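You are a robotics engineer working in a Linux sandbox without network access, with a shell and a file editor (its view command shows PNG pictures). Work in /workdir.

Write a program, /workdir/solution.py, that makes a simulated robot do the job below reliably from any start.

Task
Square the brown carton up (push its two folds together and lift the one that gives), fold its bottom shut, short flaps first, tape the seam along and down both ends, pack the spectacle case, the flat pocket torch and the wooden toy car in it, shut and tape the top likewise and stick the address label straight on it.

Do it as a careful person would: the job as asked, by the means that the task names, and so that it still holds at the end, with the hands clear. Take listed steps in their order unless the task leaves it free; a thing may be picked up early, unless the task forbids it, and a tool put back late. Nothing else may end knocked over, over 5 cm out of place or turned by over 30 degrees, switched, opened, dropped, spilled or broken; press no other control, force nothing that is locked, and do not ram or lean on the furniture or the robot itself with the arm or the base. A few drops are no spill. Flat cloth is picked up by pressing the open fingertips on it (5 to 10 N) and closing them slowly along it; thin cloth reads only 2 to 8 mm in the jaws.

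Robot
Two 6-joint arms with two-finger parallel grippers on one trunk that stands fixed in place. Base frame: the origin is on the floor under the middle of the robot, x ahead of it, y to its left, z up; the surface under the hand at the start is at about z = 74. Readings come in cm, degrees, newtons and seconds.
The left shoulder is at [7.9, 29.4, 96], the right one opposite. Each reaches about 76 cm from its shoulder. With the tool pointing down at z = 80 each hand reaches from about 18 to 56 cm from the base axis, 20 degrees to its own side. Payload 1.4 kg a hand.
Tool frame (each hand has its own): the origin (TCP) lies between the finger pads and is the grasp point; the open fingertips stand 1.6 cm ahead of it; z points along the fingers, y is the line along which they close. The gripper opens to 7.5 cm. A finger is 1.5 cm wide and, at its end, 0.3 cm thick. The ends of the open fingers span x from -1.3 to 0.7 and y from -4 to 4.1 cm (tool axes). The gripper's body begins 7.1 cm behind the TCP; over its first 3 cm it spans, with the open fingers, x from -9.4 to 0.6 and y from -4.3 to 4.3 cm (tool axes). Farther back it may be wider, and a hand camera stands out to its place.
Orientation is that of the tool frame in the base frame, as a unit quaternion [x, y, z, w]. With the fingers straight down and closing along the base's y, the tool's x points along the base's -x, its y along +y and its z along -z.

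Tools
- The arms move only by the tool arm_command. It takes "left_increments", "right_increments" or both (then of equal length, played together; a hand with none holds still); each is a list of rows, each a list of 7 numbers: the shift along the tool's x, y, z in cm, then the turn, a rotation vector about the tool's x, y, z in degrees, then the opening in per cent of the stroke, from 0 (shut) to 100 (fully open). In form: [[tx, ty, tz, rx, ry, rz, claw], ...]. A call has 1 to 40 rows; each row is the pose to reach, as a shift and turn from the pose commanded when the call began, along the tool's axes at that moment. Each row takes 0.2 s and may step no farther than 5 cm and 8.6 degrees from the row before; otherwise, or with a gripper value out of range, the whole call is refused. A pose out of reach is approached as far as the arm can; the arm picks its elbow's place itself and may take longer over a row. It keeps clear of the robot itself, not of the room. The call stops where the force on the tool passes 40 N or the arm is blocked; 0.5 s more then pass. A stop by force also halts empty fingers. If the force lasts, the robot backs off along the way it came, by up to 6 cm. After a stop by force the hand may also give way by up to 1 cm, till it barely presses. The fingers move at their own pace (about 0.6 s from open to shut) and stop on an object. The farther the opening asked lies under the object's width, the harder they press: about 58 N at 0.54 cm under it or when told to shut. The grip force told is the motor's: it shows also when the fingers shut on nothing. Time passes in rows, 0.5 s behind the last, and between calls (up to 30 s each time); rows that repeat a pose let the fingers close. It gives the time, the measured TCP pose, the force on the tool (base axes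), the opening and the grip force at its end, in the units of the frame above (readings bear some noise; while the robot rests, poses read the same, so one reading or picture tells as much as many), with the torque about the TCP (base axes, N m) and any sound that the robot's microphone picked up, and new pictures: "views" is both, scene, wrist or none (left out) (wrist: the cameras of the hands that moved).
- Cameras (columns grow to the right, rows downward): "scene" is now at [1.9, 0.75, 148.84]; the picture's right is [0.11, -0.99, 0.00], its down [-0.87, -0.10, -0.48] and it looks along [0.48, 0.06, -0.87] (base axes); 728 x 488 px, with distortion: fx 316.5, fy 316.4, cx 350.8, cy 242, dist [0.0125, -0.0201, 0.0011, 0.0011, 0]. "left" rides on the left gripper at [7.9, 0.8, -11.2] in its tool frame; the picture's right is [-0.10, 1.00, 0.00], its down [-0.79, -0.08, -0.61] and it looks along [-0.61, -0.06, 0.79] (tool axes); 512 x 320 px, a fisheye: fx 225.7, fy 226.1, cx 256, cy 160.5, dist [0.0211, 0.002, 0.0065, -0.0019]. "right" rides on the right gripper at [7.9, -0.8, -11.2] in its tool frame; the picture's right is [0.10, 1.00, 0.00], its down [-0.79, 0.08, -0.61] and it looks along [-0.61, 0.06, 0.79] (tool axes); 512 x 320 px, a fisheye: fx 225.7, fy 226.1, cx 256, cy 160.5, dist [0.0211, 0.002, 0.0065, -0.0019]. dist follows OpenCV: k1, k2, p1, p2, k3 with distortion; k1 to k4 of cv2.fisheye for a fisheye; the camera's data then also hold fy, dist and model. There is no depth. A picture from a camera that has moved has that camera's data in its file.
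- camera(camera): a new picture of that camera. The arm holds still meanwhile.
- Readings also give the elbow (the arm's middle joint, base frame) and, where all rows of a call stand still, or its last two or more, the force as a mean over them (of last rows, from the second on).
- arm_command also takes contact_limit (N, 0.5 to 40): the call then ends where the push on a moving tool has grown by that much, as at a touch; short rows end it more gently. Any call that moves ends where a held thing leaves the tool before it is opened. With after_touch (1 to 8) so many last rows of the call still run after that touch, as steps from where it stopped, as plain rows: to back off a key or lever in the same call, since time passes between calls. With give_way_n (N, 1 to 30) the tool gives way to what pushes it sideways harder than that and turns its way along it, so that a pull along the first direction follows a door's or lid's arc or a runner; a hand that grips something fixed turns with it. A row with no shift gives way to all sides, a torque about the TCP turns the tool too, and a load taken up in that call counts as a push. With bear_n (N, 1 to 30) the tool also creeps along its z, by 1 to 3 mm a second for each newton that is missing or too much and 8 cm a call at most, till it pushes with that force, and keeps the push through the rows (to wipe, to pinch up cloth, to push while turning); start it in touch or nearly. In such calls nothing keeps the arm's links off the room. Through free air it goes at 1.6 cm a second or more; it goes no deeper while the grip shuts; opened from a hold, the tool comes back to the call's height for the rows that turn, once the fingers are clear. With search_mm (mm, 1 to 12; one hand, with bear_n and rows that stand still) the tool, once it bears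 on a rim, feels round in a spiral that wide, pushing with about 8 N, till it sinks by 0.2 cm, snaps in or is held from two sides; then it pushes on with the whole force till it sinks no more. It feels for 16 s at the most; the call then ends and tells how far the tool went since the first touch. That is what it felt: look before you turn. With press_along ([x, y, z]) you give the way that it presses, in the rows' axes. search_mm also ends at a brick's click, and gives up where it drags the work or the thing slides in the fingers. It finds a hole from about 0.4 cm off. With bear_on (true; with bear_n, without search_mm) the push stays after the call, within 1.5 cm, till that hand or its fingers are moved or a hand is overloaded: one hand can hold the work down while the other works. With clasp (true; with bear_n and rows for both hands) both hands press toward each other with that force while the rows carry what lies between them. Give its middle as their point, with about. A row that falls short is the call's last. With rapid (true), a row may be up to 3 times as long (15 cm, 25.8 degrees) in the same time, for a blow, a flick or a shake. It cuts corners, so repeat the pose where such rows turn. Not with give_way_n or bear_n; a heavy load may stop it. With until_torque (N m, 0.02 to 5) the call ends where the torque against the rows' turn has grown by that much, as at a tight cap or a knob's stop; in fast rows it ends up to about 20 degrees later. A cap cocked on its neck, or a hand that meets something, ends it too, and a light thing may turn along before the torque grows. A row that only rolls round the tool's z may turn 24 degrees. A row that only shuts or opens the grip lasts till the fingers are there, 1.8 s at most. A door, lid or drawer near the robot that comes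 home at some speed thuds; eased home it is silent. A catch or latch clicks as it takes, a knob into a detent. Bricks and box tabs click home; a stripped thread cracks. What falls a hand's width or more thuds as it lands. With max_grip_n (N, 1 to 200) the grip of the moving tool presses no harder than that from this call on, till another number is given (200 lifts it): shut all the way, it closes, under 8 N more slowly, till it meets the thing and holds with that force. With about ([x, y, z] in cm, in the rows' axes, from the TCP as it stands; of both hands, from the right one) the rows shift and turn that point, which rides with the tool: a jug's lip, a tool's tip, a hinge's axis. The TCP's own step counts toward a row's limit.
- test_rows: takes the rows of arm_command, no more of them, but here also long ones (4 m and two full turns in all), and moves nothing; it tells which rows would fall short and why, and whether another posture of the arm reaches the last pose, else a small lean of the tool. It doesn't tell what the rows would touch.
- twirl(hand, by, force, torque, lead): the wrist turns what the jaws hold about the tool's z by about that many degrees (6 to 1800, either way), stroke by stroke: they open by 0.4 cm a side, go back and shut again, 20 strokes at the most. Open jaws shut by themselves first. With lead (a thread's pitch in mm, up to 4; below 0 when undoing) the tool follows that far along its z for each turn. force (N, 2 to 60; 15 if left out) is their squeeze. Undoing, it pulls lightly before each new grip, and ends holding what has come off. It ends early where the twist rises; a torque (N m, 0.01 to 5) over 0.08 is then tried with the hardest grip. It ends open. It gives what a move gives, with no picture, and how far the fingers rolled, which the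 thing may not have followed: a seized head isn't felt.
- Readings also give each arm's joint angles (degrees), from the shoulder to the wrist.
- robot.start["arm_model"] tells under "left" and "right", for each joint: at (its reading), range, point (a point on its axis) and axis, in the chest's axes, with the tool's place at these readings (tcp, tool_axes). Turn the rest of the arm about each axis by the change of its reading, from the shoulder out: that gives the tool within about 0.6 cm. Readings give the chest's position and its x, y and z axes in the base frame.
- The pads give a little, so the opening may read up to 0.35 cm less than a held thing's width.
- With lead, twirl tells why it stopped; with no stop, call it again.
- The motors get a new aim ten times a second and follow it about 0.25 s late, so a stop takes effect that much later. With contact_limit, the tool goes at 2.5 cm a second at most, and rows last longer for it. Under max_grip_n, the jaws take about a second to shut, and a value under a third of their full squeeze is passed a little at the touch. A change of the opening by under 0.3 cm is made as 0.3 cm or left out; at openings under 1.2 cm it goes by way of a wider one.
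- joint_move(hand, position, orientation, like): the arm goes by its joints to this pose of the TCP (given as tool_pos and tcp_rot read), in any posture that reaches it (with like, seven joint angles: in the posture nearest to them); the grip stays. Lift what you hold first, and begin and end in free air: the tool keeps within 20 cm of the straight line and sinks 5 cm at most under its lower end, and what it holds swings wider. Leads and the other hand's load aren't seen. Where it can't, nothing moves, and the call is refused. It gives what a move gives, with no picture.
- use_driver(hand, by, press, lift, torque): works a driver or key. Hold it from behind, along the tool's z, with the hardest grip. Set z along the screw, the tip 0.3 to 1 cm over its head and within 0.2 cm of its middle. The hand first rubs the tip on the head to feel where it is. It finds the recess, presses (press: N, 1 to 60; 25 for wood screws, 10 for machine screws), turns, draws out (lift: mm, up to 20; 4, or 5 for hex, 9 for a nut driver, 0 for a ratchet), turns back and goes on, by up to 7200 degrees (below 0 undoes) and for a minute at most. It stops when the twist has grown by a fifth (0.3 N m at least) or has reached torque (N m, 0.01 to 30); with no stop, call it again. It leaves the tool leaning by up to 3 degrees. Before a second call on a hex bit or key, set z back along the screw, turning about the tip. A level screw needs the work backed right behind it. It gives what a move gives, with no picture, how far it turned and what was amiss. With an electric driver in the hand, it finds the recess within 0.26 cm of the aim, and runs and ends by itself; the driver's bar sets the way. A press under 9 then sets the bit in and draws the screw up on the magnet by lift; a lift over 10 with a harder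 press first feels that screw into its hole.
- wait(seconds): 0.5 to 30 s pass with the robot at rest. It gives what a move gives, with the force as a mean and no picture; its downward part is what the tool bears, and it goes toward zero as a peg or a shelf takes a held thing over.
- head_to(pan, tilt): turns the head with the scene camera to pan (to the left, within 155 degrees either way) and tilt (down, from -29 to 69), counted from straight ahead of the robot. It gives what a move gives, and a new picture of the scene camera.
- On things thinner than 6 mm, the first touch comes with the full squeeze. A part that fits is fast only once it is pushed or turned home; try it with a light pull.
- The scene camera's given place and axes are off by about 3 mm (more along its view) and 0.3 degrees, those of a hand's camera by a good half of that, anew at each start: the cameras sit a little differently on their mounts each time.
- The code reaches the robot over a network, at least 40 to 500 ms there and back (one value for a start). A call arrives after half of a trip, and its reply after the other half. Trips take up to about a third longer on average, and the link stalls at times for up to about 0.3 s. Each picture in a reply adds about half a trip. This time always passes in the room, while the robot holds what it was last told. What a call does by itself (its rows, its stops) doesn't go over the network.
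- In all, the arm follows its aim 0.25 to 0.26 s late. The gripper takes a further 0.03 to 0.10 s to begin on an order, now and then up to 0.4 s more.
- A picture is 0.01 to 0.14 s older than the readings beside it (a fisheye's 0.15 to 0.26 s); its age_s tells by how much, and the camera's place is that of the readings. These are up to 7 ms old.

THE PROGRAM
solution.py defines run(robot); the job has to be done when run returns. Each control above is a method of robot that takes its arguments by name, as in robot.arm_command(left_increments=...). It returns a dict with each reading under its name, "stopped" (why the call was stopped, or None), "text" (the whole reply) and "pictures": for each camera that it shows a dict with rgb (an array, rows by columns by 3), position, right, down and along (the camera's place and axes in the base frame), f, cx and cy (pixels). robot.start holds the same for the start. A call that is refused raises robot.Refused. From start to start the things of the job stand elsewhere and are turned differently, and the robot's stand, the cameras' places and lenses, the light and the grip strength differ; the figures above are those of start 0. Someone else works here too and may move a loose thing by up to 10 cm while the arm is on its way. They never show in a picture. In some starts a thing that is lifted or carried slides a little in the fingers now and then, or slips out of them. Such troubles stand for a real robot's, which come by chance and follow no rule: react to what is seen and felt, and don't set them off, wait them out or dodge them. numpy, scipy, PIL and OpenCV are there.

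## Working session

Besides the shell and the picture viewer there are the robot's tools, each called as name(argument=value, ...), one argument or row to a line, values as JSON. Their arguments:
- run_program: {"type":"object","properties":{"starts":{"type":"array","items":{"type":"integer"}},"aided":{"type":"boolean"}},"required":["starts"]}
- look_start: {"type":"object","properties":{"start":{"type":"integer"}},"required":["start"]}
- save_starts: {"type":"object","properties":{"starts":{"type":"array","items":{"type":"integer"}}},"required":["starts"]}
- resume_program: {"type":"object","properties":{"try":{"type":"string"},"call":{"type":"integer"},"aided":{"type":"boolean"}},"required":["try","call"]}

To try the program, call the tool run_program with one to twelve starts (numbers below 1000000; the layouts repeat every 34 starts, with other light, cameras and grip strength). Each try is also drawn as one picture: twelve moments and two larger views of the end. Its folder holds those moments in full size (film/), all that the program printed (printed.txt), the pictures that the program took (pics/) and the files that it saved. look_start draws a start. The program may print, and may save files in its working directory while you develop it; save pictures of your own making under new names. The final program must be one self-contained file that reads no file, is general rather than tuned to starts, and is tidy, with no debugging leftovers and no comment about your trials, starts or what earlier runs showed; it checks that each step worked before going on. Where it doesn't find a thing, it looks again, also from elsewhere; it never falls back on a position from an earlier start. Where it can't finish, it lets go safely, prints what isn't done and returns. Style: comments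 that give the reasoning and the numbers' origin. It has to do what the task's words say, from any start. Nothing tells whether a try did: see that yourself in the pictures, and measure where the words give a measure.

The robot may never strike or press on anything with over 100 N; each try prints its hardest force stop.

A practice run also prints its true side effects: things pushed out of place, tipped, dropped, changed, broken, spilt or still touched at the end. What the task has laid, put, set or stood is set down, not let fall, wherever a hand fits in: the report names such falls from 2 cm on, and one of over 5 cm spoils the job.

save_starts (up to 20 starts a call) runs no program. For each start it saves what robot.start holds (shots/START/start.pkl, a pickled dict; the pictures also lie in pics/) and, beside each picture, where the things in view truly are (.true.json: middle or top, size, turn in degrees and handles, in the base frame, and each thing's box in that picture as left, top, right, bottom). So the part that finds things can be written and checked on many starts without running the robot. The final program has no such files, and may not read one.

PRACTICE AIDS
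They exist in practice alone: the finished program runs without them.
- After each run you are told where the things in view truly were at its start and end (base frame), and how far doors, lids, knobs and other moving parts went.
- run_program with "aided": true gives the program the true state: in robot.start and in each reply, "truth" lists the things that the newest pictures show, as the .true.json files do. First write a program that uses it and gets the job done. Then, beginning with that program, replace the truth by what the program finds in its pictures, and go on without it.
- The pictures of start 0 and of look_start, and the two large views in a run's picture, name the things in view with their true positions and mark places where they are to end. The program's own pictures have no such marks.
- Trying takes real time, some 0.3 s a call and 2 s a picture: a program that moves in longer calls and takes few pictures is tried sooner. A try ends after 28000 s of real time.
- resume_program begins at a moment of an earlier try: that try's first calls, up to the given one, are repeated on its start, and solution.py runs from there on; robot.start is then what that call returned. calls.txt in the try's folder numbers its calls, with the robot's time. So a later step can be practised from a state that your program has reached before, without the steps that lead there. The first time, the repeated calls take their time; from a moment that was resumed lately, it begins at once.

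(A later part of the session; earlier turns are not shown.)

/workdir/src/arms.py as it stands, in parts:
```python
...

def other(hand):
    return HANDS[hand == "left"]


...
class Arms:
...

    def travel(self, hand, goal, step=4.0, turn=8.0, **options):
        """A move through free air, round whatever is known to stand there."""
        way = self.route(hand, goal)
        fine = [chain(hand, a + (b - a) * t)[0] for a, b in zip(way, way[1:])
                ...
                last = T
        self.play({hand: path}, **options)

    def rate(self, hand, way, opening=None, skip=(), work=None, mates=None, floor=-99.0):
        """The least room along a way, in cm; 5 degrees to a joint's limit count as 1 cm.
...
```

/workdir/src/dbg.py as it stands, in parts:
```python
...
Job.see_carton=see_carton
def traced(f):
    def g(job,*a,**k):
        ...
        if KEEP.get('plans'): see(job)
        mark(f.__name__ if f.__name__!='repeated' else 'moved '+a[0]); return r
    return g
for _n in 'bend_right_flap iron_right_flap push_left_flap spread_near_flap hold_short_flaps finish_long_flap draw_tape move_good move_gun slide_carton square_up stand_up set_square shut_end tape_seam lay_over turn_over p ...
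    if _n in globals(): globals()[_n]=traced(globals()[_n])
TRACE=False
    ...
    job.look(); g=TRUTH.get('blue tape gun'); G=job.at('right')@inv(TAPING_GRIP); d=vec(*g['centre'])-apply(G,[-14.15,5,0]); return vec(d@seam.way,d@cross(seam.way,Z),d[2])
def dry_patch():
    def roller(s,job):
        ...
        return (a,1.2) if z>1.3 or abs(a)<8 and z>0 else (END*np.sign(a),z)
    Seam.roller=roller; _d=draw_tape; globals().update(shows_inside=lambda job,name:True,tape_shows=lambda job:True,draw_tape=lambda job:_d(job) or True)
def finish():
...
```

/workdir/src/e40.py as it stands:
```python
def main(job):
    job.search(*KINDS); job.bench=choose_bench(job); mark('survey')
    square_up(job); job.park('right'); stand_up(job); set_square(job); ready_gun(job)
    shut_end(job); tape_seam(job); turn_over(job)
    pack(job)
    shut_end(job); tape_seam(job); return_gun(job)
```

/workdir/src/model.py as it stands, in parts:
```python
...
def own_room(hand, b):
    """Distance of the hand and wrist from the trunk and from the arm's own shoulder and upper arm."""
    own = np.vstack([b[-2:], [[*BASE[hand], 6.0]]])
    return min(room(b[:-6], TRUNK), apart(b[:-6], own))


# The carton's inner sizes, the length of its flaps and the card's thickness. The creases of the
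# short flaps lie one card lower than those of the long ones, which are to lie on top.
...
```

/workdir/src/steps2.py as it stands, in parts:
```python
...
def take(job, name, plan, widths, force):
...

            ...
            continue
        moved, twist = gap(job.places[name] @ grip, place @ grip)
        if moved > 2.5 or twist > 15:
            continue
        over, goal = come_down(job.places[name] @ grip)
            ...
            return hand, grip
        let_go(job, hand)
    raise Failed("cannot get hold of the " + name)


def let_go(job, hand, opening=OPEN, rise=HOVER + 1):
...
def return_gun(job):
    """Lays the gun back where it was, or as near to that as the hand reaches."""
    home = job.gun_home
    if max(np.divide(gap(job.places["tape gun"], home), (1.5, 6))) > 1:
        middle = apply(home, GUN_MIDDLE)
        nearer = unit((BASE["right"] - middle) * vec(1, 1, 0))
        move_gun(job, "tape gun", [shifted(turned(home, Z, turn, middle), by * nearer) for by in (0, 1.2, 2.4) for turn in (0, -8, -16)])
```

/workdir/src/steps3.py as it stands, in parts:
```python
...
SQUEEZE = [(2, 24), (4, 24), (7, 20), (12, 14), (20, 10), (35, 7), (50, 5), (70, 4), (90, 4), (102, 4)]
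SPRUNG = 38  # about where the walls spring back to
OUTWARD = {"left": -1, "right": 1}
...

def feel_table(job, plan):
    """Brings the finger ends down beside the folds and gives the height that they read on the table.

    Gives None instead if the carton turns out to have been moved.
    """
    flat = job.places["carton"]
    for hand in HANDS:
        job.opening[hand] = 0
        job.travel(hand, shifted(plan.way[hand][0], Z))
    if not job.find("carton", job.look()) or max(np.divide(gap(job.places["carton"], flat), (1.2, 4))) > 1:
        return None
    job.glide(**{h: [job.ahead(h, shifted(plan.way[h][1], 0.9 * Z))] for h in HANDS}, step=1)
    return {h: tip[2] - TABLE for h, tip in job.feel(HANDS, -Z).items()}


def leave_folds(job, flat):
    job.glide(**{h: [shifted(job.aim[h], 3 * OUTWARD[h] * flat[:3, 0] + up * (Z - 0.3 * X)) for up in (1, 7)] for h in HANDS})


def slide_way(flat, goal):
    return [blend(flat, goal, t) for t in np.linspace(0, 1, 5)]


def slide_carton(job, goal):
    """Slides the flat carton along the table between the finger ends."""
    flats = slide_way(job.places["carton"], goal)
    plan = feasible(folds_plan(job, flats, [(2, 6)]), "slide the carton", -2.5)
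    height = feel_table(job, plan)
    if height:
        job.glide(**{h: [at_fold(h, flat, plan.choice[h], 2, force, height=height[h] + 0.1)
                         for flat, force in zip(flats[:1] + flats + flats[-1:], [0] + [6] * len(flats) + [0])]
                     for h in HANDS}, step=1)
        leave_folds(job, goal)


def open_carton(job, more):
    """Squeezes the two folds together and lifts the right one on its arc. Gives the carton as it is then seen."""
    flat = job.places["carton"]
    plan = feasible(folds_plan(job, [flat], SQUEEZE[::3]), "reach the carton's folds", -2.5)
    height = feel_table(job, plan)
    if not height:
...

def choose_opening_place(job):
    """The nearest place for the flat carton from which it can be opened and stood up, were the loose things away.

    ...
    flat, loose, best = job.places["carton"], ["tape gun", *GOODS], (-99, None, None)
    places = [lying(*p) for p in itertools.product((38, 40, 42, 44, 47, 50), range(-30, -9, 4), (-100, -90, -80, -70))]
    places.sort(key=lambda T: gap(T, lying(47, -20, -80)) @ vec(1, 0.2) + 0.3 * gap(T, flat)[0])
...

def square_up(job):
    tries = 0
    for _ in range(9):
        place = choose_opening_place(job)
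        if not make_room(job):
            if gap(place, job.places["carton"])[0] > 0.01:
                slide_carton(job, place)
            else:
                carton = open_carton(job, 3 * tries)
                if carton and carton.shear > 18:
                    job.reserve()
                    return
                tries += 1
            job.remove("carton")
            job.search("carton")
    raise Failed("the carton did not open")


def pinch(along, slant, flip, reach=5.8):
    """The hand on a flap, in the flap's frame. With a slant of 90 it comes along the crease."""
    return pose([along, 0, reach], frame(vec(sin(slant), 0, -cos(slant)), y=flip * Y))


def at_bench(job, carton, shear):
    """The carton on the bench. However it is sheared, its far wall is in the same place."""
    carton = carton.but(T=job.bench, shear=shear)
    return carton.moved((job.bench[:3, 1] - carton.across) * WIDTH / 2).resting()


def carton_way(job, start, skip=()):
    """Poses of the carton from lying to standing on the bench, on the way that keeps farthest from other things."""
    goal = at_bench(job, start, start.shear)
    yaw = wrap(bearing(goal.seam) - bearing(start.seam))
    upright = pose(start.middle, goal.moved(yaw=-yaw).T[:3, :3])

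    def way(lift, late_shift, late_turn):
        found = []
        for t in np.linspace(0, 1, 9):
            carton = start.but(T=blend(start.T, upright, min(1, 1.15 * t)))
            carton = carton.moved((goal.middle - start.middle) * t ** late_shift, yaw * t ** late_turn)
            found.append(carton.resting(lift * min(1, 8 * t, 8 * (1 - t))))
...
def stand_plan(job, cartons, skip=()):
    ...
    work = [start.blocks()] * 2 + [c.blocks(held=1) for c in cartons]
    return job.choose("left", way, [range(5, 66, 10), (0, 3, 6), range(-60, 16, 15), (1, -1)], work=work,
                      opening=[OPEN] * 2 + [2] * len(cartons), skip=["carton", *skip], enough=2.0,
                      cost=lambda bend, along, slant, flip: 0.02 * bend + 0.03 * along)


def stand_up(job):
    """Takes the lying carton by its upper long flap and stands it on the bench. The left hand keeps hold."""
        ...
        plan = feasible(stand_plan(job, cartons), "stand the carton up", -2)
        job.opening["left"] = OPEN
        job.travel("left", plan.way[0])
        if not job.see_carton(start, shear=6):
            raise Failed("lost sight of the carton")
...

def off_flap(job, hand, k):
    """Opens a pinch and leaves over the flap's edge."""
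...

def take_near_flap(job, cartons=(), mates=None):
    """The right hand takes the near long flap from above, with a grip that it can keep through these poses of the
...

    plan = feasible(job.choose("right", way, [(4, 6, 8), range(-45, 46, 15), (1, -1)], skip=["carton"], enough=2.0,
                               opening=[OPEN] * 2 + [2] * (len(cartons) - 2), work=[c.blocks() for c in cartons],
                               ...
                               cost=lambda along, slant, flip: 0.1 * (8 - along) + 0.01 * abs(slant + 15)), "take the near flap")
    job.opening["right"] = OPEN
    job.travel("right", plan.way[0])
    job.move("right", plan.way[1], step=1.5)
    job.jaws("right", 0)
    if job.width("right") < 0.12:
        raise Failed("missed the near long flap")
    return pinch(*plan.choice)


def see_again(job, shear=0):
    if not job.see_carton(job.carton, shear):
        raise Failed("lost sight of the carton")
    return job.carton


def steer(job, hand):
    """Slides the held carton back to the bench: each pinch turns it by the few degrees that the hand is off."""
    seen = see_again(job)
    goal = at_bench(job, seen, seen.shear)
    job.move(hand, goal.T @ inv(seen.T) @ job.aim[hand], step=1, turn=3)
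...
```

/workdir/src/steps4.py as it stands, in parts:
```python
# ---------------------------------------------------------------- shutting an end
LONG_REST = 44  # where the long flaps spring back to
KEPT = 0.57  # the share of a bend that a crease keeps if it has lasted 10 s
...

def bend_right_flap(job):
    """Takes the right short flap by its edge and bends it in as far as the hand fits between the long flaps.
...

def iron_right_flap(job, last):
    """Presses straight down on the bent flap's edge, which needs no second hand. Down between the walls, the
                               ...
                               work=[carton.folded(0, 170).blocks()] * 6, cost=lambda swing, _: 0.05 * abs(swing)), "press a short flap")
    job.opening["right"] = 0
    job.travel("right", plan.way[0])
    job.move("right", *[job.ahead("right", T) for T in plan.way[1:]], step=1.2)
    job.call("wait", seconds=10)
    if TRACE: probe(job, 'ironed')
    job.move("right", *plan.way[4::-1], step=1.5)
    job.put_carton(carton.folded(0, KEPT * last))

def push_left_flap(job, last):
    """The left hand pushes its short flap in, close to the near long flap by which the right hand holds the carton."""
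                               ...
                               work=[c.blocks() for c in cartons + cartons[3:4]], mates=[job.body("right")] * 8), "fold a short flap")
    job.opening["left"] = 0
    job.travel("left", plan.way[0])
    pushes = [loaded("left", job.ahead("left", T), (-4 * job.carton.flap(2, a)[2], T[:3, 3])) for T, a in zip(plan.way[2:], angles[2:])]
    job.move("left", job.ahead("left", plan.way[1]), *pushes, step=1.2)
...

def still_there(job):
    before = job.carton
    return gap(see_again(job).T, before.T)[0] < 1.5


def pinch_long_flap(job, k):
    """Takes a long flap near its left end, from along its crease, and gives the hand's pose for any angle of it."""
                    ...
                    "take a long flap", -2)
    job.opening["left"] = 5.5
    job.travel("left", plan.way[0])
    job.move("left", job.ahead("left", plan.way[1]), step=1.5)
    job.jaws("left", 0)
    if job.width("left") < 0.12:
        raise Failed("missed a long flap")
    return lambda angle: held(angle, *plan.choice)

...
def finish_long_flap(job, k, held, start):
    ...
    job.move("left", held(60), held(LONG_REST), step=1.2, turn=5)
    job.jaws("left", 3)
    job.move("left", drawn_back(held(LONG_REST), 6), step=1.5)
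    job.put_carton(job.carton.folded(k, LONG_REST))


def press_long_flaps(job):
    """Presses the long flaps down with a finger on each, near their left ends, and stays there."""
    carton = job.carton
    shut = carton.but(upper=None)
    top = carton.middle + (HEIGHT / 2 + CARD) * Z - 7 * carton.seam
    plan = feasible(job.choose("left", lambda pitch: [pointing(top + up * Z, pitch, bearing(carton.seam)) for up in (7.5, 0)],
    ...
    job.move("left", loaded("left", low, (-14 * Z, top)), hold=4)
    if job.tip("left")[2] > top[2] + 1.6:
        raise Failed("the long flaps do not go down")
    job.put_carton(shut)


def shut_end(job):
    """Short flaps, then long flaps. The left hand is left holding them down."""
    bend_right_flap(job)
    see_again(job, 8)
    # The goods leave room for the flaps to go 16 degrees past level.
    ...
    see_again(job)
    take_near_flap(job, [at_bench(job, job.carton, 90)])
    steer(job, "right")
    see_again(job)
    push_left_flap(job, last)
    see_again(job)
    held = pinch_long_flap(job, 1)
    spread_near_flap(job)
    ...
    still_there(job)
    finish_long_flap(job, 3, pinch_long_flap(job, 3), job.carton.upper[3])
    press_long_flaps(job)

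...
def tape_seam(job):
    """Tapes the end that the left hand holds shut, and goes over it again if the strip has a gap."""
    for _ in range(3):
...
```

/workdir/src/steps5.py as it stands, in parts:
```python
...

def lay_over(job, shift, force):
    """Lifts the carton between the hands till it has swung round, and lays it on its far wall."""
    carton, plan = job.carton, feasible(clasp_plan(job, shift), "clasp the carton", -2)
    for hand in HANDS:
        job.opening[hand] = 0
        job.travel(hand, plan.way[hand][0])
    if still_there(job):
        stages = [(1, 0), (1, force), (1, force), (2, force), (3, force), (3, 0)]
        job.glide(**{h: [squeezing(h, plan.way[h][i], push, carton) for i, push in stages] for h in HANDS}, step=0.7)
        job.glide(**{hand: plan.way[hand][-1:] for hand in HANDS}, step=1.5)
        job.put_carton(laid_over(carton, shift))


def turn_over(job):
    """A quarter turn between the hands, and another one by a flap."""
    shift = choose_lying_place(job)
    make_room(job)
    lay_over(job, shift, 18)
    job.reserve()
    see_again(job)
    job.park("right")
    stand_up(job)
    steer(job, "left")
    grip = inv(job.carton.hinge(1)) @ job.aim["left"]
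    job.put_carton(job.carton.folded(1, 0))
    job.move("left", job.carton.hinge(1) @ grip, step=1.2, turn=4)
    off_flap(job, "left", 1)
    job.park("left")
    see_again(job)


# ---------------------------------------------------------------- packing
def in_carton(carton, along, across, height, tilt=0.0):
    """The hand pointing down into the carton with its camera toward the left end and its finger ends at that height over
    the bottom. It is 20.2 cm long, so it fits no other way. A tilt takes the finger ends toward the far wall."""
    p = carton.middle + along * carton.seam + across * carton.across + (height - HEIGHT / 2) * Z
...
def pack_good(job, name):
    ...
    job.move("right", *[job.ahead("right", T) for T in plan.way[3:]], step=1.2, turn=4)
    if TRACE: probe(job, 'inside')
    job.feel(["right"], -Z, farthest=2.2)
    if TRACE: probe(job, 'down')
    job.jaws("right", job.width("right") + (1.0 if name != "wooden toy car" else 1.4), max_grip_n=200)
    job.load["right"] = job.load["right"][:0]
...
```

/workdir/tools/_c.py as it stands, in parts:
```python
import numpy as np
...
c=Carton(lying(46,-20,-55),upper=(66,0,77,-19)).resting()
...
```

View /workdir/view/a.png

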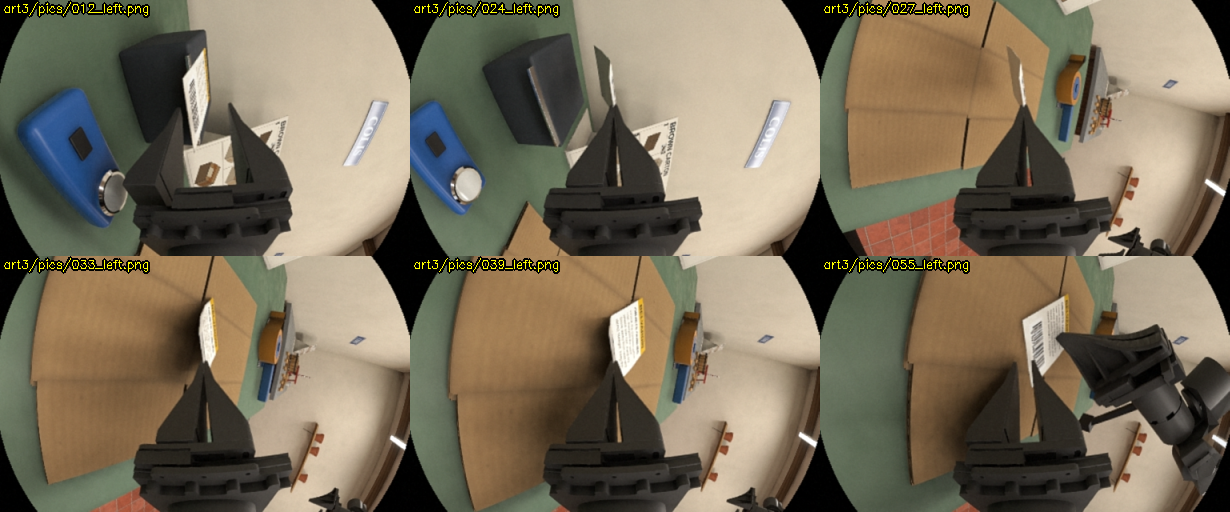

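View /workdir/view/b.png

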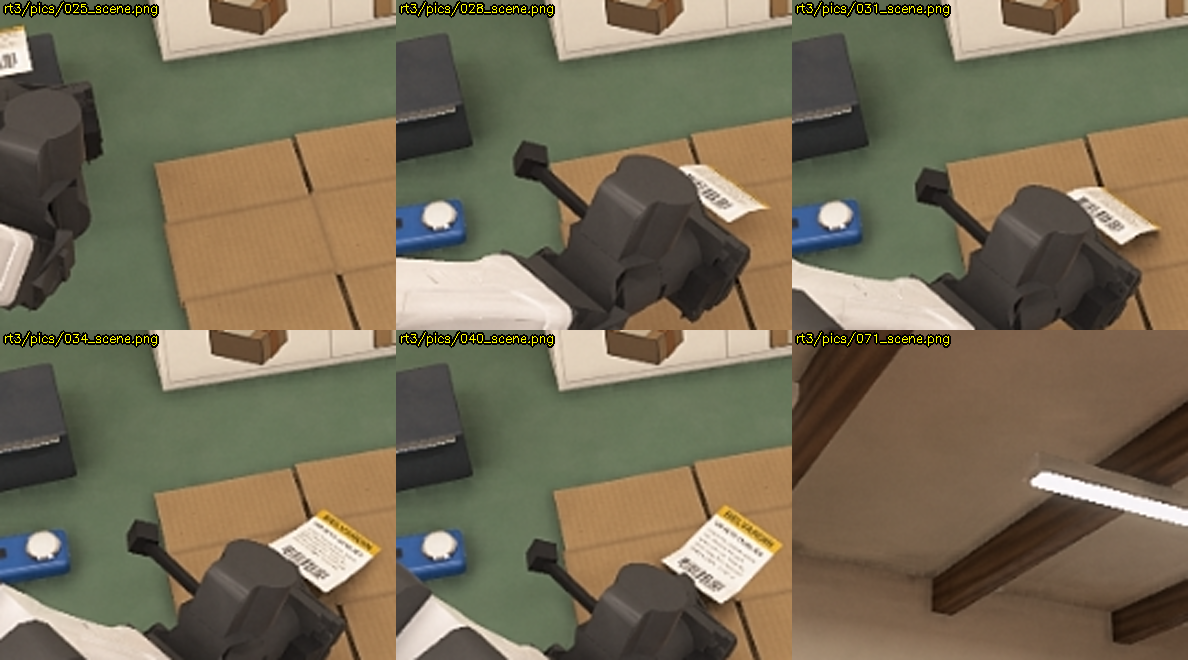

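```bash
cd /workdir
python3 - <<'E'
def edit(p,*pairs):
    p='/workdir/src/'+p; s=open(p).read()
    for a,b in zip(pairs[::2],pairs[1::2]):
        assert s.count(a)==1,(p,s.count(a),a)
        s=s.replace(a,b)
    open(p,'w').write(s)
open('/workdir/tools/ed.py','w').write('''def edit(p,*pairs):
    p='/workdir/src/'+p; s=open(p).read()
    for a,b in zip(pairs[::2],pairs[1::2]):
        assert s.count(a)==1,(p,s.count(a),a)
        s=s.replace(a,b)
    open(p,'w').write(s)
def swap(p,first,after,new):
    """replace from the line starting with first up to the one starting with after"""
    p='/workdir/src/'+p; s=open(p).read(); i=s.index(first); j=s.index(after,i+1) if after else len(s)
    open(p,'w').write(s[:i]+new+s[j:])
''')
exec(open('/workdir/tools/ed.py').read())
edit('model.py','''    """Distance of the hand and wrist from the trunk and from the arm's own shoulder and upper arm."""
    own = np.vstack([b[-2:], [[*BASE[hand], 6.0]]])
    return min(room(b[:-6], TRUNK), apart(b[:-6], own))''','''    """Distance of the hand and wrist from the trunk and from the arm's own shoulder and upper arm.

    The robot wants 2 cm more between the trunk and the forearm, which is square.
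    """
    own = np.vstack([b[-2:], [[*BASE[hand], 6.0]]])
    return min(room(b[:-6], TRUNK), room(b[-7:-2], TRUNK) - 2, apart(b[:-6], own))''')
edit('arms.py','''def other(hand):''','''class Missed(Failed):
    """A thing was not where the hand went for it."""


def differ(A, B, shift, turn):
    """Whether two poses are more than so many centimetres or degrees apart."""
    return max(np.divide(gap(A, B), (shift, turn))) > 1


def other(hand):''',
'''    def travel(self, hand, goal, step=4.0, turn=8.0, **options):
        """A move through free air, round whatever is known to stand there."""
        way = self.route(hand, goal)''','''    def travel(self, hand, goal, step=4.0, turn=8.0):
        """A move through free air, round whatever is known to stand there."""
        for _ in range(3):
            self.play({hand: self.rows_to(hand, goal, step, turn)})
            # No load drags a hand this far: the robot has cut a move short, and its aim is no longer the one noted here.
            if not differ(self.at(hand), goal, 4.5, 13):
                return
            self.aim[hand] = self.at(hand)
        raise Failed("the %s arm does not get through" % hand)

    def rows_to(self, hand, goal, step, turn):
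        way = self.route(hand, goal)''',
'''        self.play({hand: path}, **options)

    def rate''','''        return path

    def rate''')
edit('steps2.py','''    let_go(job, hand)
    job.put(name, place)
''','''    let_go(job, hand)
    job.put(name, place)
    job.park(hand)
''',
'''        moved, twist = gap(job.places[name] @ grip, place @ grip)
        if moved > 2.5 or twist > 15:
''','''        if differ(job.places[name] @ grip, place @ grip, 2.5, 15):
''',
'''    home = job.gun_home
    if max(np.divide(gap(job.places["tape gun"], home), (1.5, 6))) > 1:
        middle = apply(home, GUN_MIDDLE)
        nearer = unit((BASE["right"] - middle) * vec(1, 1, 0))
        move_gun(job, "tape gun", [shifted(turned(home, Z, turn, middle), by * nearer) for by in (0, 1.2, 2.4) for turn in (0, -8, -16)])
''','''    home, middle = job.gun_home, apply(job.gun_home, GUN_MIDDLE)
    nearer = unit((BASE["right"] - middle) * vec(1, 1, 0))
    for tries, leeway in enumerate((2, 3.2, 3.6, 4.2)):
        job.search("tape gun")
        if not differ(job.places["tape gun"] @ pose(GUN_MIDDLE), home @ pose(GUN_MIDDLE), leeway, 5.5 * leeway):
            return
        if tries < 3:
            move_gun(job, "tape gun", [shifted(turned(home, Z, turn, middle), by * nearer)
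                                       for by in (0, 1.2, 2.4) for turn in (0, -8, -16)])
    raise Failed("the tape gun is not back in its place")
''')
swap('steps3.py','def feel_table','def choose_opening_place','''def feel_table(job, plan):
    """Brings the finger ends down beside the folds and gives the height that they read on the table."""
    flat = job.places["carton"]
    for hand in HANDS:
        job.opening[hand] = 0
        job.travel(hand, shifted(plan.way[hand][0], Z))
    if not job.find("carton", job.look()) or differ(job.places["carton"], flat, 1.2, 4):
        raise Missed("the carton has moved")
    job.put("carton", flat)
    job.glide(**{h: [job.ahead(h, shifted(plan.way[h][1], 1.1 * Z))] for h in HANDS}, step=1)
    return {h: tip[2] - TABLE for h, tip in job.feel(HANDS, -Z).items()}


class Squeeze:
    """Both hands on the folds of the flat carton.

    The left fold is 0.7 cm thick and lies on the table, the right one stands 0.5 cm off it. The fingers' slanted backs
    have to get under them, so the hands' height is put right again and again as the squeeze bends the wrists.
    """

    def __init__(self, job, plan, heights):
        self.job, self.slopes, self.flat = job, plan.choice, job.places["carton"]
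        felt = feel_table(job, plan)
        self.height = {h: felt[h] + above for h, above in zip(HANDS, heights)}
        self.outside, self.lift = dict.fromkeys(HANDS, 1.8), dict.fromkeys(HANDS, 0.0)
        self.hold(0, times=3)
        self.outside = dict.fromkeys(HANDS, 0.0)
        self.hold(7)
        self.outside = {h: OUTWARD[h] * apply(inv(self.flat), job.tip(h))[0] - (LENGTH + WIDTH) / 2 for h in HANDS}

    def follow(self, stages, **options):
        self.job.glide(**{h: [at_fold(h, self.flat, self.slopes[h], *stage, self.outside[h], self.height[h] + self.lift[h])
                              for stage in stages] for h in HANDS}, **options)

    def hold(self, force, times=1):
        for _ in range(times):
            self.follow([(2, force)], step=0.7)
            for h in HANDS:
                self.lift[h] += np.clip(TABLE + self.height[h] - self.job.tip(h)[2], -0.4, 0.4)


def leave_folds(job, flat):
    job.glide(**{h: [shifted(job.aim[h], out * OUTWARD[h] * flat[:3, 0] + up * (Z - 0.3 * X)) for out, up in ((3, 1.5), (3, 7))]
                 for h in HANDS})


def slide_way(flat, goal, count=5):
    return [blend(flat, goal, t) for t in np.linspace(0, 1, count)]


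def slide_carton(job, goal):
    """Slides the flat carton between the finger ends. They stay off the table, which would trip them up."""
    flat = job.places["carton"]
    squeeze = Squeeze(job, feasible(folds_plan(job, slide_way(flat, goal), [(2, 6)]), "slide the carton", -2.5), (0.45, 0.65))
    for squeeze.flat in slide_way(flat, goal, 1 + steps(flat, goal, 2.5, 5)):
        squeeze.hold(5)
    squeeze.hold(0)
    leave_folds(job, goal)


def open_carton(job, more):
    """Squeezes the two folds together and lifts the right one on its arc. Gives the carton as it is then seen."""
    flat = job.places["carton"]
    squeeze = Squeeze(job, feasible(folds_plan(job, [flat], SQUEEZE[::3]), "reach the carton's folds", -2.5), (0.25, 0.5))
    for force in (13, 19, 24):
        squeeze.hold(force)
    squeeze.follow([(angle, force + more * (force > 15)) for angle, force in SQUEEZE], step=1)
    job.call("wait", seconds=8)
    squeeze.follow([(90, 3), (70, 2), (55, 1), (SPRUNG, 0)], step=1.5)
    leave_folds(job, flat)
    shift = (squeeze.outside["right"] - squeeze.outside["left"]) / 2
    return job.see_carton(on_its_side(flat @ pose(shift * X), SPRUNG), shear=SPRUNG - 2)


''')
swap('steps3.py','def square_up','def pinch(','''def square_up(job):
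    tries = 0
    for _ in range(12):
        place = choose_opening_place(job)
        if make_room(job):
            continue
        try:
            if gap(place, job.places["carton"])[0] > 0.01:
                slide_carton(job, place)
            else:
                carton = open_carton(job, min(6, 3 * tries))
                if carton and carton.shear > 18:
                    job.reserve()
                    return
                tries += 1
        except Stopped:
            leave_folds(job, place)
        except Missed:
            pass
        job.put("carton", place)
        job.search("carton")
    raise Failed("the carton did not open")


def see_again(job, shear=0):
    if not job.see_carton(job.carton, shear):
        raise Failed("lost sight of the carton")
    return job.carton


def still_there(job, shear=0):
    before = job.carton
    return not differ(see_again(job, shear).T, before.T, 1.5, 5)


def again_if_missed(step):
    """Repeats a step if the carton turns out to be elsewhere before the hand has done anything to it."""
    def repeated(job, *args):
        for _ in range(4):
            try:
                return step(job, *args)
            except Missed:
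                pass
        return step(job, *args)
    return repeated


def arrive(job, hand, opening, T, shear=0):
    job.opening[hand] = opening
    job.travel(hand, T)
    if not still_there(job, shear):
        raise Missed("the carton does not stay in place")


def grasp_flap(job, hand, opening, way, shear=0):
    arrive(job, hand, opening, way[0], shear)
    job.move(hand, *[job.ahead(hand, T) for T in way[1:]], step=1.5)
    job.jaws(hand, 0)
    if job.width(hand) < CARD / 3:
        job.jaws(hand, opening)
        job.move(hand, *way[-2::-1])
        see_again(job, shear)
        raise Missed("cannot get hold of a flap")


''')
edit('steps3.py','SPRUNG = 38 ','SPRUNG = 45 ',
'''[range(5, 66, 10), (0, 3, 6), range(-60, 16, 15), (1, -1)], work=work,''','''[range(5, 46, 10), (0, 3, 5, 7), range(-75, 16, 15), (1, -1)], work=work,''',
'''cost=lambda bend, along, slant, flip: 0.02 * bend + 0.03 * along)''','''cost=lambda bend, along, slant, flip: 0.02 * bend + 0.08 * max(0, bend - 25) + 0.05 * along)''',
'''    job.opening["right"] = OPEN
    job.travel("right", plan.way[0])
    job.move("right", plan.way[1], step=1.5)
    job.jaws("right", 0)
    if job.width("right") < 0.12:
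        raise Failed("missed the near long flap")
    return pinch(*plan.choice)


def see_again(job, shear=0):
    if not job.see_carton(job.carton, shear):
        raise Failed("lost sight of the carton")
    return job.carton
''','''    grasp_flap(job, "right", OPEN, plan.way[:2])
    return pinch(*plan.choice)
''','def take_near_flap(','@again_if_missed\ndef take_near_flap(','range(-45, 46, 15), (1, -1)], skip=["carton"], enough=2.0,','range(-75, 46, 15), (1, -1)], skip=["carton"], enough=2.0,',
'(-100, -90, -80, -70))]','range(-120, -69, 10))]')
swap('steps3.py','def stand_up','def off_flap','''@again_if_missed
def stand_up(job):
    """Takes the lying carton by its upper long flap and stands it on the bench. The left hand keeps hold."""
    cartons = carton_way(job, job.carton)
    plan = feasible(stand_plan(job, cartons), "stand the carton up", -3)
    grasp_flap(job, "left", OPEN, plan.way[:3], 6 * (job.carton.lower is not None))
    job.move("left", *plan.way[3:], step=1.5, turn=4, hold=1)
    job.put_carton(cartons[-1].folded(1, -0.35 * plan.choice[0]))


''')
edit('steps4.py','def bend_right_flap','@again_if_missed\ndef bend_right_flap','def iron_right_flap','@again_if_missed\ndef iron_right_flap',
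'def push_left_flap','@again_if_missed\ndef push_left_flap','def pinch_long_flap','@again_if_missed\ndef pinch_long_flap',
'''    job.opening["right"] = OPEN
    job.travel("right", plan.way[0])
    job.move("right", job.ahead("right", plan.way[1]), step=1.5)
    job.jaws("right", 0)
    if job.width("right") < 0.12:
        raise Failed("missed the short flap")
''','''    grasp_flap(job, "right", OPEN, plan.way[:2])
''',
'''    job.opening["right"] = 0
    job.travel("right", plan.way[0])
    job.move("right", *[job.ahead''','''    arrive(job, "right", 0, plan.way[0])
    job.move("right", *[job.ahead''',
'''    if TRACE: probe(job, 'ironed')\n''','',
'''    job.opening["left"] = 0
    job.travel("left", plan.way[0])
    pushes''','''    arrive(job, "left", 0, plan.way[0])
    pushes''',
'''def still_there(job):
    before = job.carton
    return gap(see_again(job).T, before.T)[0] < 1.5


''','',
'''    job.opening["left"] = 5.5
    job.travel("left", plan.way[0])
    job.move("left", job.ahead("left", plan.way[1]), step=1.5)
    job.jaws("left", 0)
    if job.width("left") < 0.12:
        raise Failed("missed a long flap")
''','''    grasp_flap(job, "left", 5.5, plan.way[:2])
''',
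'''    job.jaws("left", 3)
    job.move("left", drawn_back(held(LONG_REST), 6), step=1.5)
    job.put_carton(job.carton.folded(k, LONG_REST))
''','''    job.put_carton(job.carton.folded(k, LONG_REST))
    steer(job, "left")
    job.jaws("left", 3)
    job.move("left", drawn_back(job.aim["left"], 6), step=1.5)
    see_again(job)
''','LONG_REST = 44 ','LONG_REST = 41 ',
'def press_long_flaps','@again_if_missed\ndef press_long_flaps',
'''    job.opening["left"] = OPEN
    job.travel("left", plan.way[0])
    job.settle({"left"''','''    arrive(job, "left", OPEN, plan.way[0])
    job.settle({"left"''',
'''    if job.tip("left")[2] > top[2] + 1.6:
        raise Failed("the long flaps do not go down")
    job.put_carton(shut)
''','''    job.put_carton(shut)
    if job.tip("left")[2] > top[2] + 1.6 or not looks_shut(job):
        job.move("left", low, plan.way[0], step=1.5)
        job.put_carton(carton)
        see_again(job)
        raise Missed("the long flaps do not go down")
''',
'''@again_if_missed
def press_long_flaps''','''def looks_shut(job):
    """Whether the dark gap between the short flaps is covered."""
    carton, sight = see_again(job), job.look()
    middle = sight.draw([prism(carton.T, oblong(7, WIDTH - 4), *[HEIGHT / 2 + CARD] * 2)]) > 0
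    middle &= ~sight.behind(job.body("left"), 0.5)
    dark = sight.light < np.percentile(sight.light[sight.mask("card") & grown(middle, 30)], 80) - 1.0
    if TRACE: print("   dark", (dark & middle).sum(), middle.sum())
    return np.count_nonzero(dark & middle) <= 0.15 * np.count_nonzero(middle)


@again_if_missed
def press_long_flaps''',
'''    """Short flaps, then long flaps. The left hand is left holding them down."""''','''    """Short flaps, then long flaps."""''',
'''    take_near_flap(job, [at_bench(job, job.carton, 90)])
    steer(job, "right")
    see_again(job)
    push_left_flap(job, last)
    see_again(job)
''','''    take_near_flap(job, [at_bench(job, job.carton, 90)])
    steer(job, "right")
    push_left_flap(job, last)
''',
'''    still_there(job)
    finish_long_flap(job, 3, pinch_long_flap(job, 3), job.carton.upper[3])
    press_long_flaps(job)
''','''    finish_long_flap(job, 3, pinch_long_flap(job, 3), job.carton.upper[3])
''',
'''    """Tapes the end that the left hand holds shut, and goes over it again if the strip has a gap."""''','''    """Tapes the folded end while the left hand holds it shut, and goes over it again if the strip has a gap."""''',
'''        still_there(job)
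        whole = draw_tape(job)
        set_down(job, "tape gun", "right", TAPING_GRIP, job.gun_spot)
        job.park(*HANDS)
''','''        press_long_flaps(job)
        whole = draw_tape(job)
        set_down(job, "tape gun", "right", TAPING_GRIP, job.gun_spot)
        job.park("left")
''','''            return
        press_long_flaps(job)
''','''            return
''')
edit('steps5.py','''    if TRACE: probe(job, 'inside')\n''','','''    if TRACE: probe(job, 'down')\n''','')
swap('steps5.py','def lay_over','    see_again(job)\n    job.park("right")','''def lay_over(job, shift, force):
    """Lifts the carton between the hands till it has swung round, and lays it on its far wall. Tells whether it did."""
    carton, plan = job.carton, feasible(clasp_plan(job, shift), "clasp the carton", -2)
    for hand in HANDS:
        job.opening[hand] = 0
        job.travel(hand, plan.way[hand][0])
    if not still_there(job):
        return False
    stages = [(1, 0), (1, force), (1, force), (2, force), (3, force), (3, 0)]
    job.glide(**{h: [squeezing(h, plan.way[h][i], push, carton) for i, push in stages] for h in HANDS}, step=0.7)
    job.glide(**{hand: plan.way[hand][-1:] for hand in HANDS}, step=1.5)
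    # Lying, the carton shows the head no more of the tape than a tail.
    sight = job.look()
    tape = sight.mask("tape") & (sight.draw([prism(carton.T, oblong(32, 36), 0, HEIGHT / 2)]) > 0)
    strip = sight.draw([prism(carton.T, oblong(LENGTH, 4.8), HEIGHT / 2, HEIGHT / 2)])
    if TRACE: print("   tape", tape.sum(), strip.sum())
    if np.count_nonzero(tape) > 0.7 * np.count_nonzero(strip):
        see_again(job)
        return False
    job.put_carton(laid_over(carton, shift))
    return True


def turn_over(job):
    """A quarter turn between the hands, and another one by a flap."""
    for force in (18, 18, 21, 24):
        shift = choose_lying_place(job)
        make_room(job)
        if lay_over(job, shift, force):
            break
        job.park(*HANDS)
    else:
        raise Failed("the carton did not swing over")
    job.reserve()
''')
open('/workdir/src/steps6.py','w').write('''

# ---------------------------------------------------------------- the label
LABEL_HELD = vec(-3.7, 0, 0)  # the finger ends stop 0.4 cm short of the feeder
LABEL_ASIDE = 3.6  # from the seam, so that the label lies on one flap as on the leaflet


def label_grip(flip, slant, pitch=0):
    """The jaws over and under the end of the label that juts out."""
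    return tip_at(LABEL_HELD, rot(Y, pitch) @ frame(heading(slant), y=flip * Z))


def label_place(carton):
    return carton.T @ pose([0, LABEL_ASIDE, HEIGHT / 2 + CARD])


def laying(place, flip, slant, pitch):
    """The hand comes down till the label, drooping head first, has slid out flat. The lower finger stays clear of the top."""
    return [shifted(place @ label_grip(flip, slant, pitch), up * Z) for up in (10, 4, 1.0)]


def label_plan(job, skip=()):
    label, place = job.places["label"], label_place(job.carton)

    def way(flip, slant, taking, pitch):
        T = label @ label_grip(flip, slant, taking)
        return [shifted(T, -4 * label[:3, 0]), shifted(T, 0.2 * Z), shifted(T, 7 * Z + label[:3, 0]), *laying(place, flip, slant, pitch)]

    return job.choose("left", way, [(1, -1), (0, -15, 15, -30, 30), (0, 10, 20, 30), (20, 26, 32)], opening=[4, 4, 0, 0, 0, 0],
                      cost=lambda flip, slant, taking, pitch: 0.03 * (abs(slant) + taking + pitch - 20), enough=2.0,
                      skip=["label", "carton", *skip], work=[job.blocks["label"][:1]] * 3 + [job.carton.blocks()] * 3)


def see_label(job, place):
    """Where the label lies on the carton, from its white part between the head and the end that may still be held up."""
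    sight = job.look()
    white = ~grown(~grown(sight.mask("grey") & (sight.light > 0.1), 2), 2)
    score = np.where(white, 1.0, np.where(sight.mask("card", "tape"), -1.0, 0.0))
    flat = sight.draw([prism(place @ pose(5 * X), oblong(14, 18), 0, 0)]) > 0

    def solids(x, y, yaw):
        return [prism(place @ pose([x, y, 0], rot(Z, yaw)) @ pose(-0.9 * X), oblong(LABEL[0] - 1.8, LABEL[1]), 0, 0)]

    (x, y, yaw), share, against = sight.fit(score * flat, solids, [(0, y, 0) for y in (-2, 0, 2)], (1.5, 1.5, 8))
    if TRACE or KEEP.get("label"): print("   label %.1f %.1f %.1f" % (x, y, yaw), round(share, 2), round(against, 2), true_label(job))
    return place @ pose([x, y, 0], rot(Z, yaw)) if share > 0.25 and against < 0.1 else None


@again_if_missed
def lay_label(job):
    """Peels the label off its feeder and lays it on the carton, where it slides freely till it is pressed."""
    job.search("label")
    label, plan = job.places["label"], feasible(label_plan(job), "reach the label", -2.5)
    job.opening["left"] = 4
    job.travel("left", plan.way[0])
    if job.find("label", job.look()) and differ(job.places["label"], label, 1.2, 6):
        raise Missed("the label has moved")
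    job.settle({"left": plan.way[0]}, turn=True)
    job.move("left", job.ahead("left", plan.way[1]), step=1)
    job.jaws("left", 0)
    job.move("left", plan.way[2], step=0.8)
    job.load["left"] = apply_balls(inv(label_grip(*plan.choice[:2])), Block(pose([1, 0, -1.5]), (9, 7.6, 3)).balls())
    flip, slant, _, pitch = plan.choice
    job.travel("left", plan.way[3], step=3, turn=6)
    job.load["left"] = job.load["left"][:0]
    place = aim = label_place(see_again(job))
    for _ in range(3):
        over, near, low = laying(aim, flip, slant, pitch)
        job.move("left", job.ahead("left", near), step=1.5, turn=4)
        job.move("left", job.ahead("left", low), step=0.7)
        seen = see_label(job, place)
        if seen is None:
            job.move("left", over)
            raise Missed("the label does not show on the carton")
        if not differ(seen, place, 1.0, 1.5):
            break
        job.move("left", job.ahead("left", near), step=1)
        aim = place @ inv(seen) @ aim
    else:
        job.move("left", job.ahead("left", laying(aim, flip, slant, pitch)[2]), step=0.7, turn=3)
    return place


def stick_label(job):
    """The right hand presses the label's head on before the left one lets go, and then rubs all of it down."""
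    job.search("label")
    job.reserve(np.vstack(job.shapes("left", label_plan(job, ["tape gun"]).way or [PARKED["left"]], 4)))
    place = lay_label(job)
    job.reserve()
    strokes = [apply(place, [x, y, 0]) for x, y in ((3.5, 0), (-4.8, 0), (-4.8, 2.5), (4.8, 2.5), (4.8, -2.5), (-4.8, -2.5), (0, 0), (5, 0))]

    def way(*slope):
        return [pointing(p, *slope) for p in [strokes[0] + 5 * Z, *strokes]]

    mates = [job.body("left")] * 2 + job.shapes("left", [PARKED["left"]]) * (len(strokes) - 1)
    plan = feasible(job.choose("right", way, [(80, 70, 60, 50), range(-60, 101, 20), (0, 90, -90, 180)], opening=0, skip=["carton"],
                               cost=lambda pitch, azimuth, roll: 0.02 * (80 - pitch), enough=2.5, mates=mates,
                               work=[job.carton.blocks()] * len(mates)), "press the label on")
    job.opening["right"] = 0
    job.travel("right", plan.way[0])
    job.move("right", job.ahead("right", shifted(plan.way[1], 1.5 * Z)), step=1)
    job.feel(["right"], -Z, 4, 0.25)
    job.jaws("left", 1.2)
    job.move("left", *[shifted(job.aim["left"], -back * place[:3, 0] + up * Z) for back, up in ((4, 0.4), (7, 5))], step=1)
    job.park("left")
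    job.move("right", *[shifted(job.aim["right"], p - strokes[0]) for p in strokes[1:]], step=1)
    job.move("right", shifted(job.aim["right"], 6 * Z))
    job.park("right")
    place = label_place(see_again(job))
    seen = see_label(job, place)
    if seen is None or differ(seen, place, 3, 5):
        raise Failed("the label is not straight on the carton")
''')
edit('steps6.py','''    job.load["left"] = apply_balls(inv(label_grip(*plan.choice[:2])), Block(pose([1, 0, -1.5]), (9, 7.6, 3)).balls())
    flip, slant, _, pitch = plan.choice
''','''    flip, slant, _, pitch = plan.choice
    job.load["left"] = Block(inv(label_grip(flip, slant)) @ pose([1, 0, -1.5]), (9, LABEL[1], 3)).balls()
''','''    job.search("label")
    job.reserve(np.vstack(job.shapes("left", label_plan(job, ["tape gun"]).way or [PARKED["left"]], 4)))
    place = lay_label(job)
    job.reserve()
''','''    place = lay_label(job)
''','def label_plan(job, skip=()):','def label_plan(job):','skip=["label", "carton", *skip]','skip=["label", "carton"]')
edit('dbg.py',"def dry_patch():","""def true_label(job):
    l,c=TRUTH.get('address label'),TRUTH.get('brown carton')
    return l and c and 'true yaw %.0f'%wrap(l['yaw']-c['yaw'],90)+' tilt %d z'%l['tilt']+str(l.get('foot_top_z'))
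def dry_patch():""","globals().update(shows_inside","Sight0=type('S',(),dict(mask=lambda s,*a:np.zeros((2,2),bool),draw=lambda s,*a:np.ones((2,2)))); _l=Job.look; Job.look=lambda s,*a,**k:(_l(s,*a,**k),Sight0())[1]\n    globals().update(looks_shut=lambda job:True,see_label=lambda job,place:place); globals().update(shows_inside",
"mark(f.__name__ if f.__name__!='repeated' else 'moved '+a[0]); return r","mark('moved '+a[0] if n.startswith('move_') else n+' '+a[0] if n=='pack_good' else n); return r","def traced(f):","def traced(f,n):","traced(globals()[_n])","traced(globals()[_n],_n)","turn_over pack_good stick_label","turn_over pack_good lay_label stick_label press_long_flaps")
open('/workdir/src/e40.py','w').write('''def main(job):
    KEEP['label']=1
    job.search(*KINDS); job.bench=choose_bench(job); mark('survey')
    square_up(job); job.park('right'); stand_up(job); set_square(job); ready_gun(job)
    shut_end(job); tape_seam(job); turn_over(job)
    pack(job)
    shut_end(job); tape_seam(job); stick_label(job); return_gun(job); mark('done')
''')
E
./build e40; time ./py tools/dry.py -h
```

```text
Still running in the background as job /tmp/bash_jobs.1000/13c79a4ecb22 (pid 11786).
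```

```bash
cat /tmp/bash_jobs.1000/13c79a4ecb22/stdout /tmp/bash_jobs.1000/13c79a4ecb22/stderr | cut -c1-2600
```

```text
0: cpu 80 46 -23 -57 moves 5 slid 42 -30 -120 | 1: cpu 25 46 -23 -57 moves 4 slid 50 -22 -100 | 2: cpu 130 46 -23 -57 moves 5 slid 50 -26 -80 slid 50 -30 -90 | 3: cpu 24 46 -23 -57 moves 6 slid 47 -22 -110 | 4: cpu 59 46 -23 -57 moves 3 slid 50 -30 -100 | 5: cpu 16 46 -23 -57 moves 4 slid 50 -22 -100 | 6: cpu 64 46 -23 -57 moves 6 slid 40 -30 -120 | 7: cpu 137 46 -23 -57 moves 6 | 8: cpu 21 47 -23 -56 moves 6 slid 50 -22 -100 | 9: cpu 87 41 -25 -60 moves 7 slid 40 -10 -120 | 10: cpu 14 46 -23 -57 moves 6 | 11: cpu 13 46 -23 -57 moves 6 | 12: cpu 35 38 -26 -63 moves 8 slid 38 -10 -120 | 13: cpu 38 46 -23 -57 moves 6 slid 50 -22 -100 | 14: cpu 18 47 -23 -56 moves 5 slid 50 -22 -100 | 15: cpu 65 46 -23 -57 moves 6 slid 44 -26 -120 | 16: cpu 12 46 -23 -57 moves 5 | 17: cpu 32 46 -23 -57 moves 6 slid 47 -22 -110 | 18: cpu 11 47 -23 -56 moves 5 | 19: cpu 33 46 -23 -57 moves 6 slid 47 -22 -110 | 20: cpu 27 46 -23 -57 moves 5 slid 50 -22 -100 | 21: cpu 13 46 -23 -57 moves 6 | 22: cpu 61 43 -24 -59 moves 5 slid 38 -30 -120 | 23: cpu 73 46 -23 -57 moves 5 slid 42 -30 -120 | 24: cpu 25 46 -23 -57 moves 6 slid 50 -22 -100 | 25: cpu 79 42 -25 -60 moves 6 slid 44 -22 -100 slid 42 -30 -120 | 26: cpu 55 46 -23 -57 moves 6 slid 50 -30 -100 | 27: cpu 28 46 -23 -57 moves 6 slid 47 -22 -110 | 28: cpu 67 45 -23 -58 moves 6 slid 42 -30 -120 | 29: cpu 28 46 -23 -57 moves 5 slid 47 -22 -110 | 30: cpu 75 46 -23 -57 moves 5 slid 42 -30 -120 | 31: cpu 94 44 -24 -58 moves 3 slid 47 -30 -80 | 32: cpu 41 46 -23 -57 moves 5 slid 50 -22 -100 | 33: cpu 91 43 -24 -59 moves 4 slid 40 -26 -120
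take a long flap l work3/ball6@4 => 0:-0.1 1:-0.1 2:-0.1 3:-0.1 4:-0.1 6:-0.1 7:-0.1 8:-0.1 (+25)
slide the carton l label@1 r reach@0 => 2:-1.9 
stand the carton up l own@0 => 2:0.0 6:-0.7 7:-0.3 9:-0.4 23:0.2 31:-0.9 33:-0.4 
move the flat pocket torch None -  => 5:-99.0 
FAILED Failed('found no way to move the flat pocket torch') 1221', 'take_good:1178', 'take:1110', 'plan:1217'] => 5 
reach the carton's folds l label@1 r own@4 => 6:0.2 
reach the carton's folds l flat pocket torch@6 r reach@0 => 7:-1.1 
move the flat pocket torch  => 8:0.2 32:-1.0 
stand the carton up l work6/ball11@6 => 12:-1.7 
take a long flap l own@4 => 12:0.2 
FAILED Failed('found no free way for the left arm') l:2200', 'travel:624', 'rows_to:632', 'route:619'] => 13 32 
stand the carton up l work6/ball14@3 => 22:-1.0 
move the tape gun r reach@0 => 23:0.2 
slide the carton l label@6 r q3@0 => 25:-0.4 
stand the carton up l reach@8 => 25:0.2 28:0.2 
move the spectacle case  => 26:0.2 

real	14m38.641s
user	27m4.975s
sys	0m1.089s
```

```bash
cd /workdir && ./py - <<'E'
import pickle
L=pickle.load(open('runs/066_start3/log.pkl','rb'))
for i in range(24,38):
    t={x['name'].replace('brown carton ',''):x for x in L[i].get('truth') or []}
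    g=lambda k:round(t[k]['now']) if k in t else '-'
    c=t.get('brown carton',{}); print(i,c.get('centre'),c.get('yaw'),c.get('tilt'),g('left wall'),g('back bottom flap'),t.get('back bottom flap',{}).get('centre'),L[i]['left_grip_width'])
E
./py - <<'E'
exec(open('/workdir/tools/st.py').read())
job=load('066_start3','square_up'); job.aim['right']=PARKED['right']
c=job.carton; print(c.middle,c.shear,c.hinge(1)[:3,3])
cartons=carton_way(job,c)
for bend in range(5,66,10):
    def way(*choice):
        held = [k.hinge(1, -bend * max(0.35, 1 - i / 3)) @ pinch(*choice) for i, k in enumerate(cartons)]
        level = pose((c.hinge(1, 0) @ pinch(*choice))[:3, 3], held[0][:3, :3])
        return [shifted(level, 6 * c.axis), level] + held
    work = [c.blocks()] * 2 + [k.blocks(held=1) for k in cartons]
    p=job.choose("left", way, [(0,3,5,7,8.7), range(-90, 16, 15), (1, -1)], work=work, opening=[OPEN] * 2 + [2] * len(cartons), skip=["carton"], enough=2.0)
    print(bend,round(p.score,1),p.choice,WHY[id(p.way)][1])
E
```

```text
24 [47.0, -17.4, 74.2] -90.0 0 40 0 [37.8, -29.7, 84.7] 0.0
25 [47.0, -17.4, 74.2] -90.0 0 40 0 [37.8, -29.7, 84.7] 7.49
[ 46.9 -23.3  79.5] 39.82616889839159 [ 41.9 -29.5  84.8]
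5 -2.5 (7, -75, -1) l own@0=-2.5
15 -1.8 (8.7, -90, -1) l work6/ball11@7=-1.8
25 -1.1 (8.7, -90, -1) l work6/ball11@10=-1.1
35 -0.3 (8.7, -45, -1) l reach@9=-0.3
45 1.4 (5, -60, -1) l own@0=1.4
55 2.0 (5, -60, -1) l reach@8=2.0
65 2.0 (8.7, -75, -1) l work6/ball11@5=2.5Traceback (most recent call last):
  File "<stdin>", line 6, in <module>
KeyError: 'left_grip_width'
```

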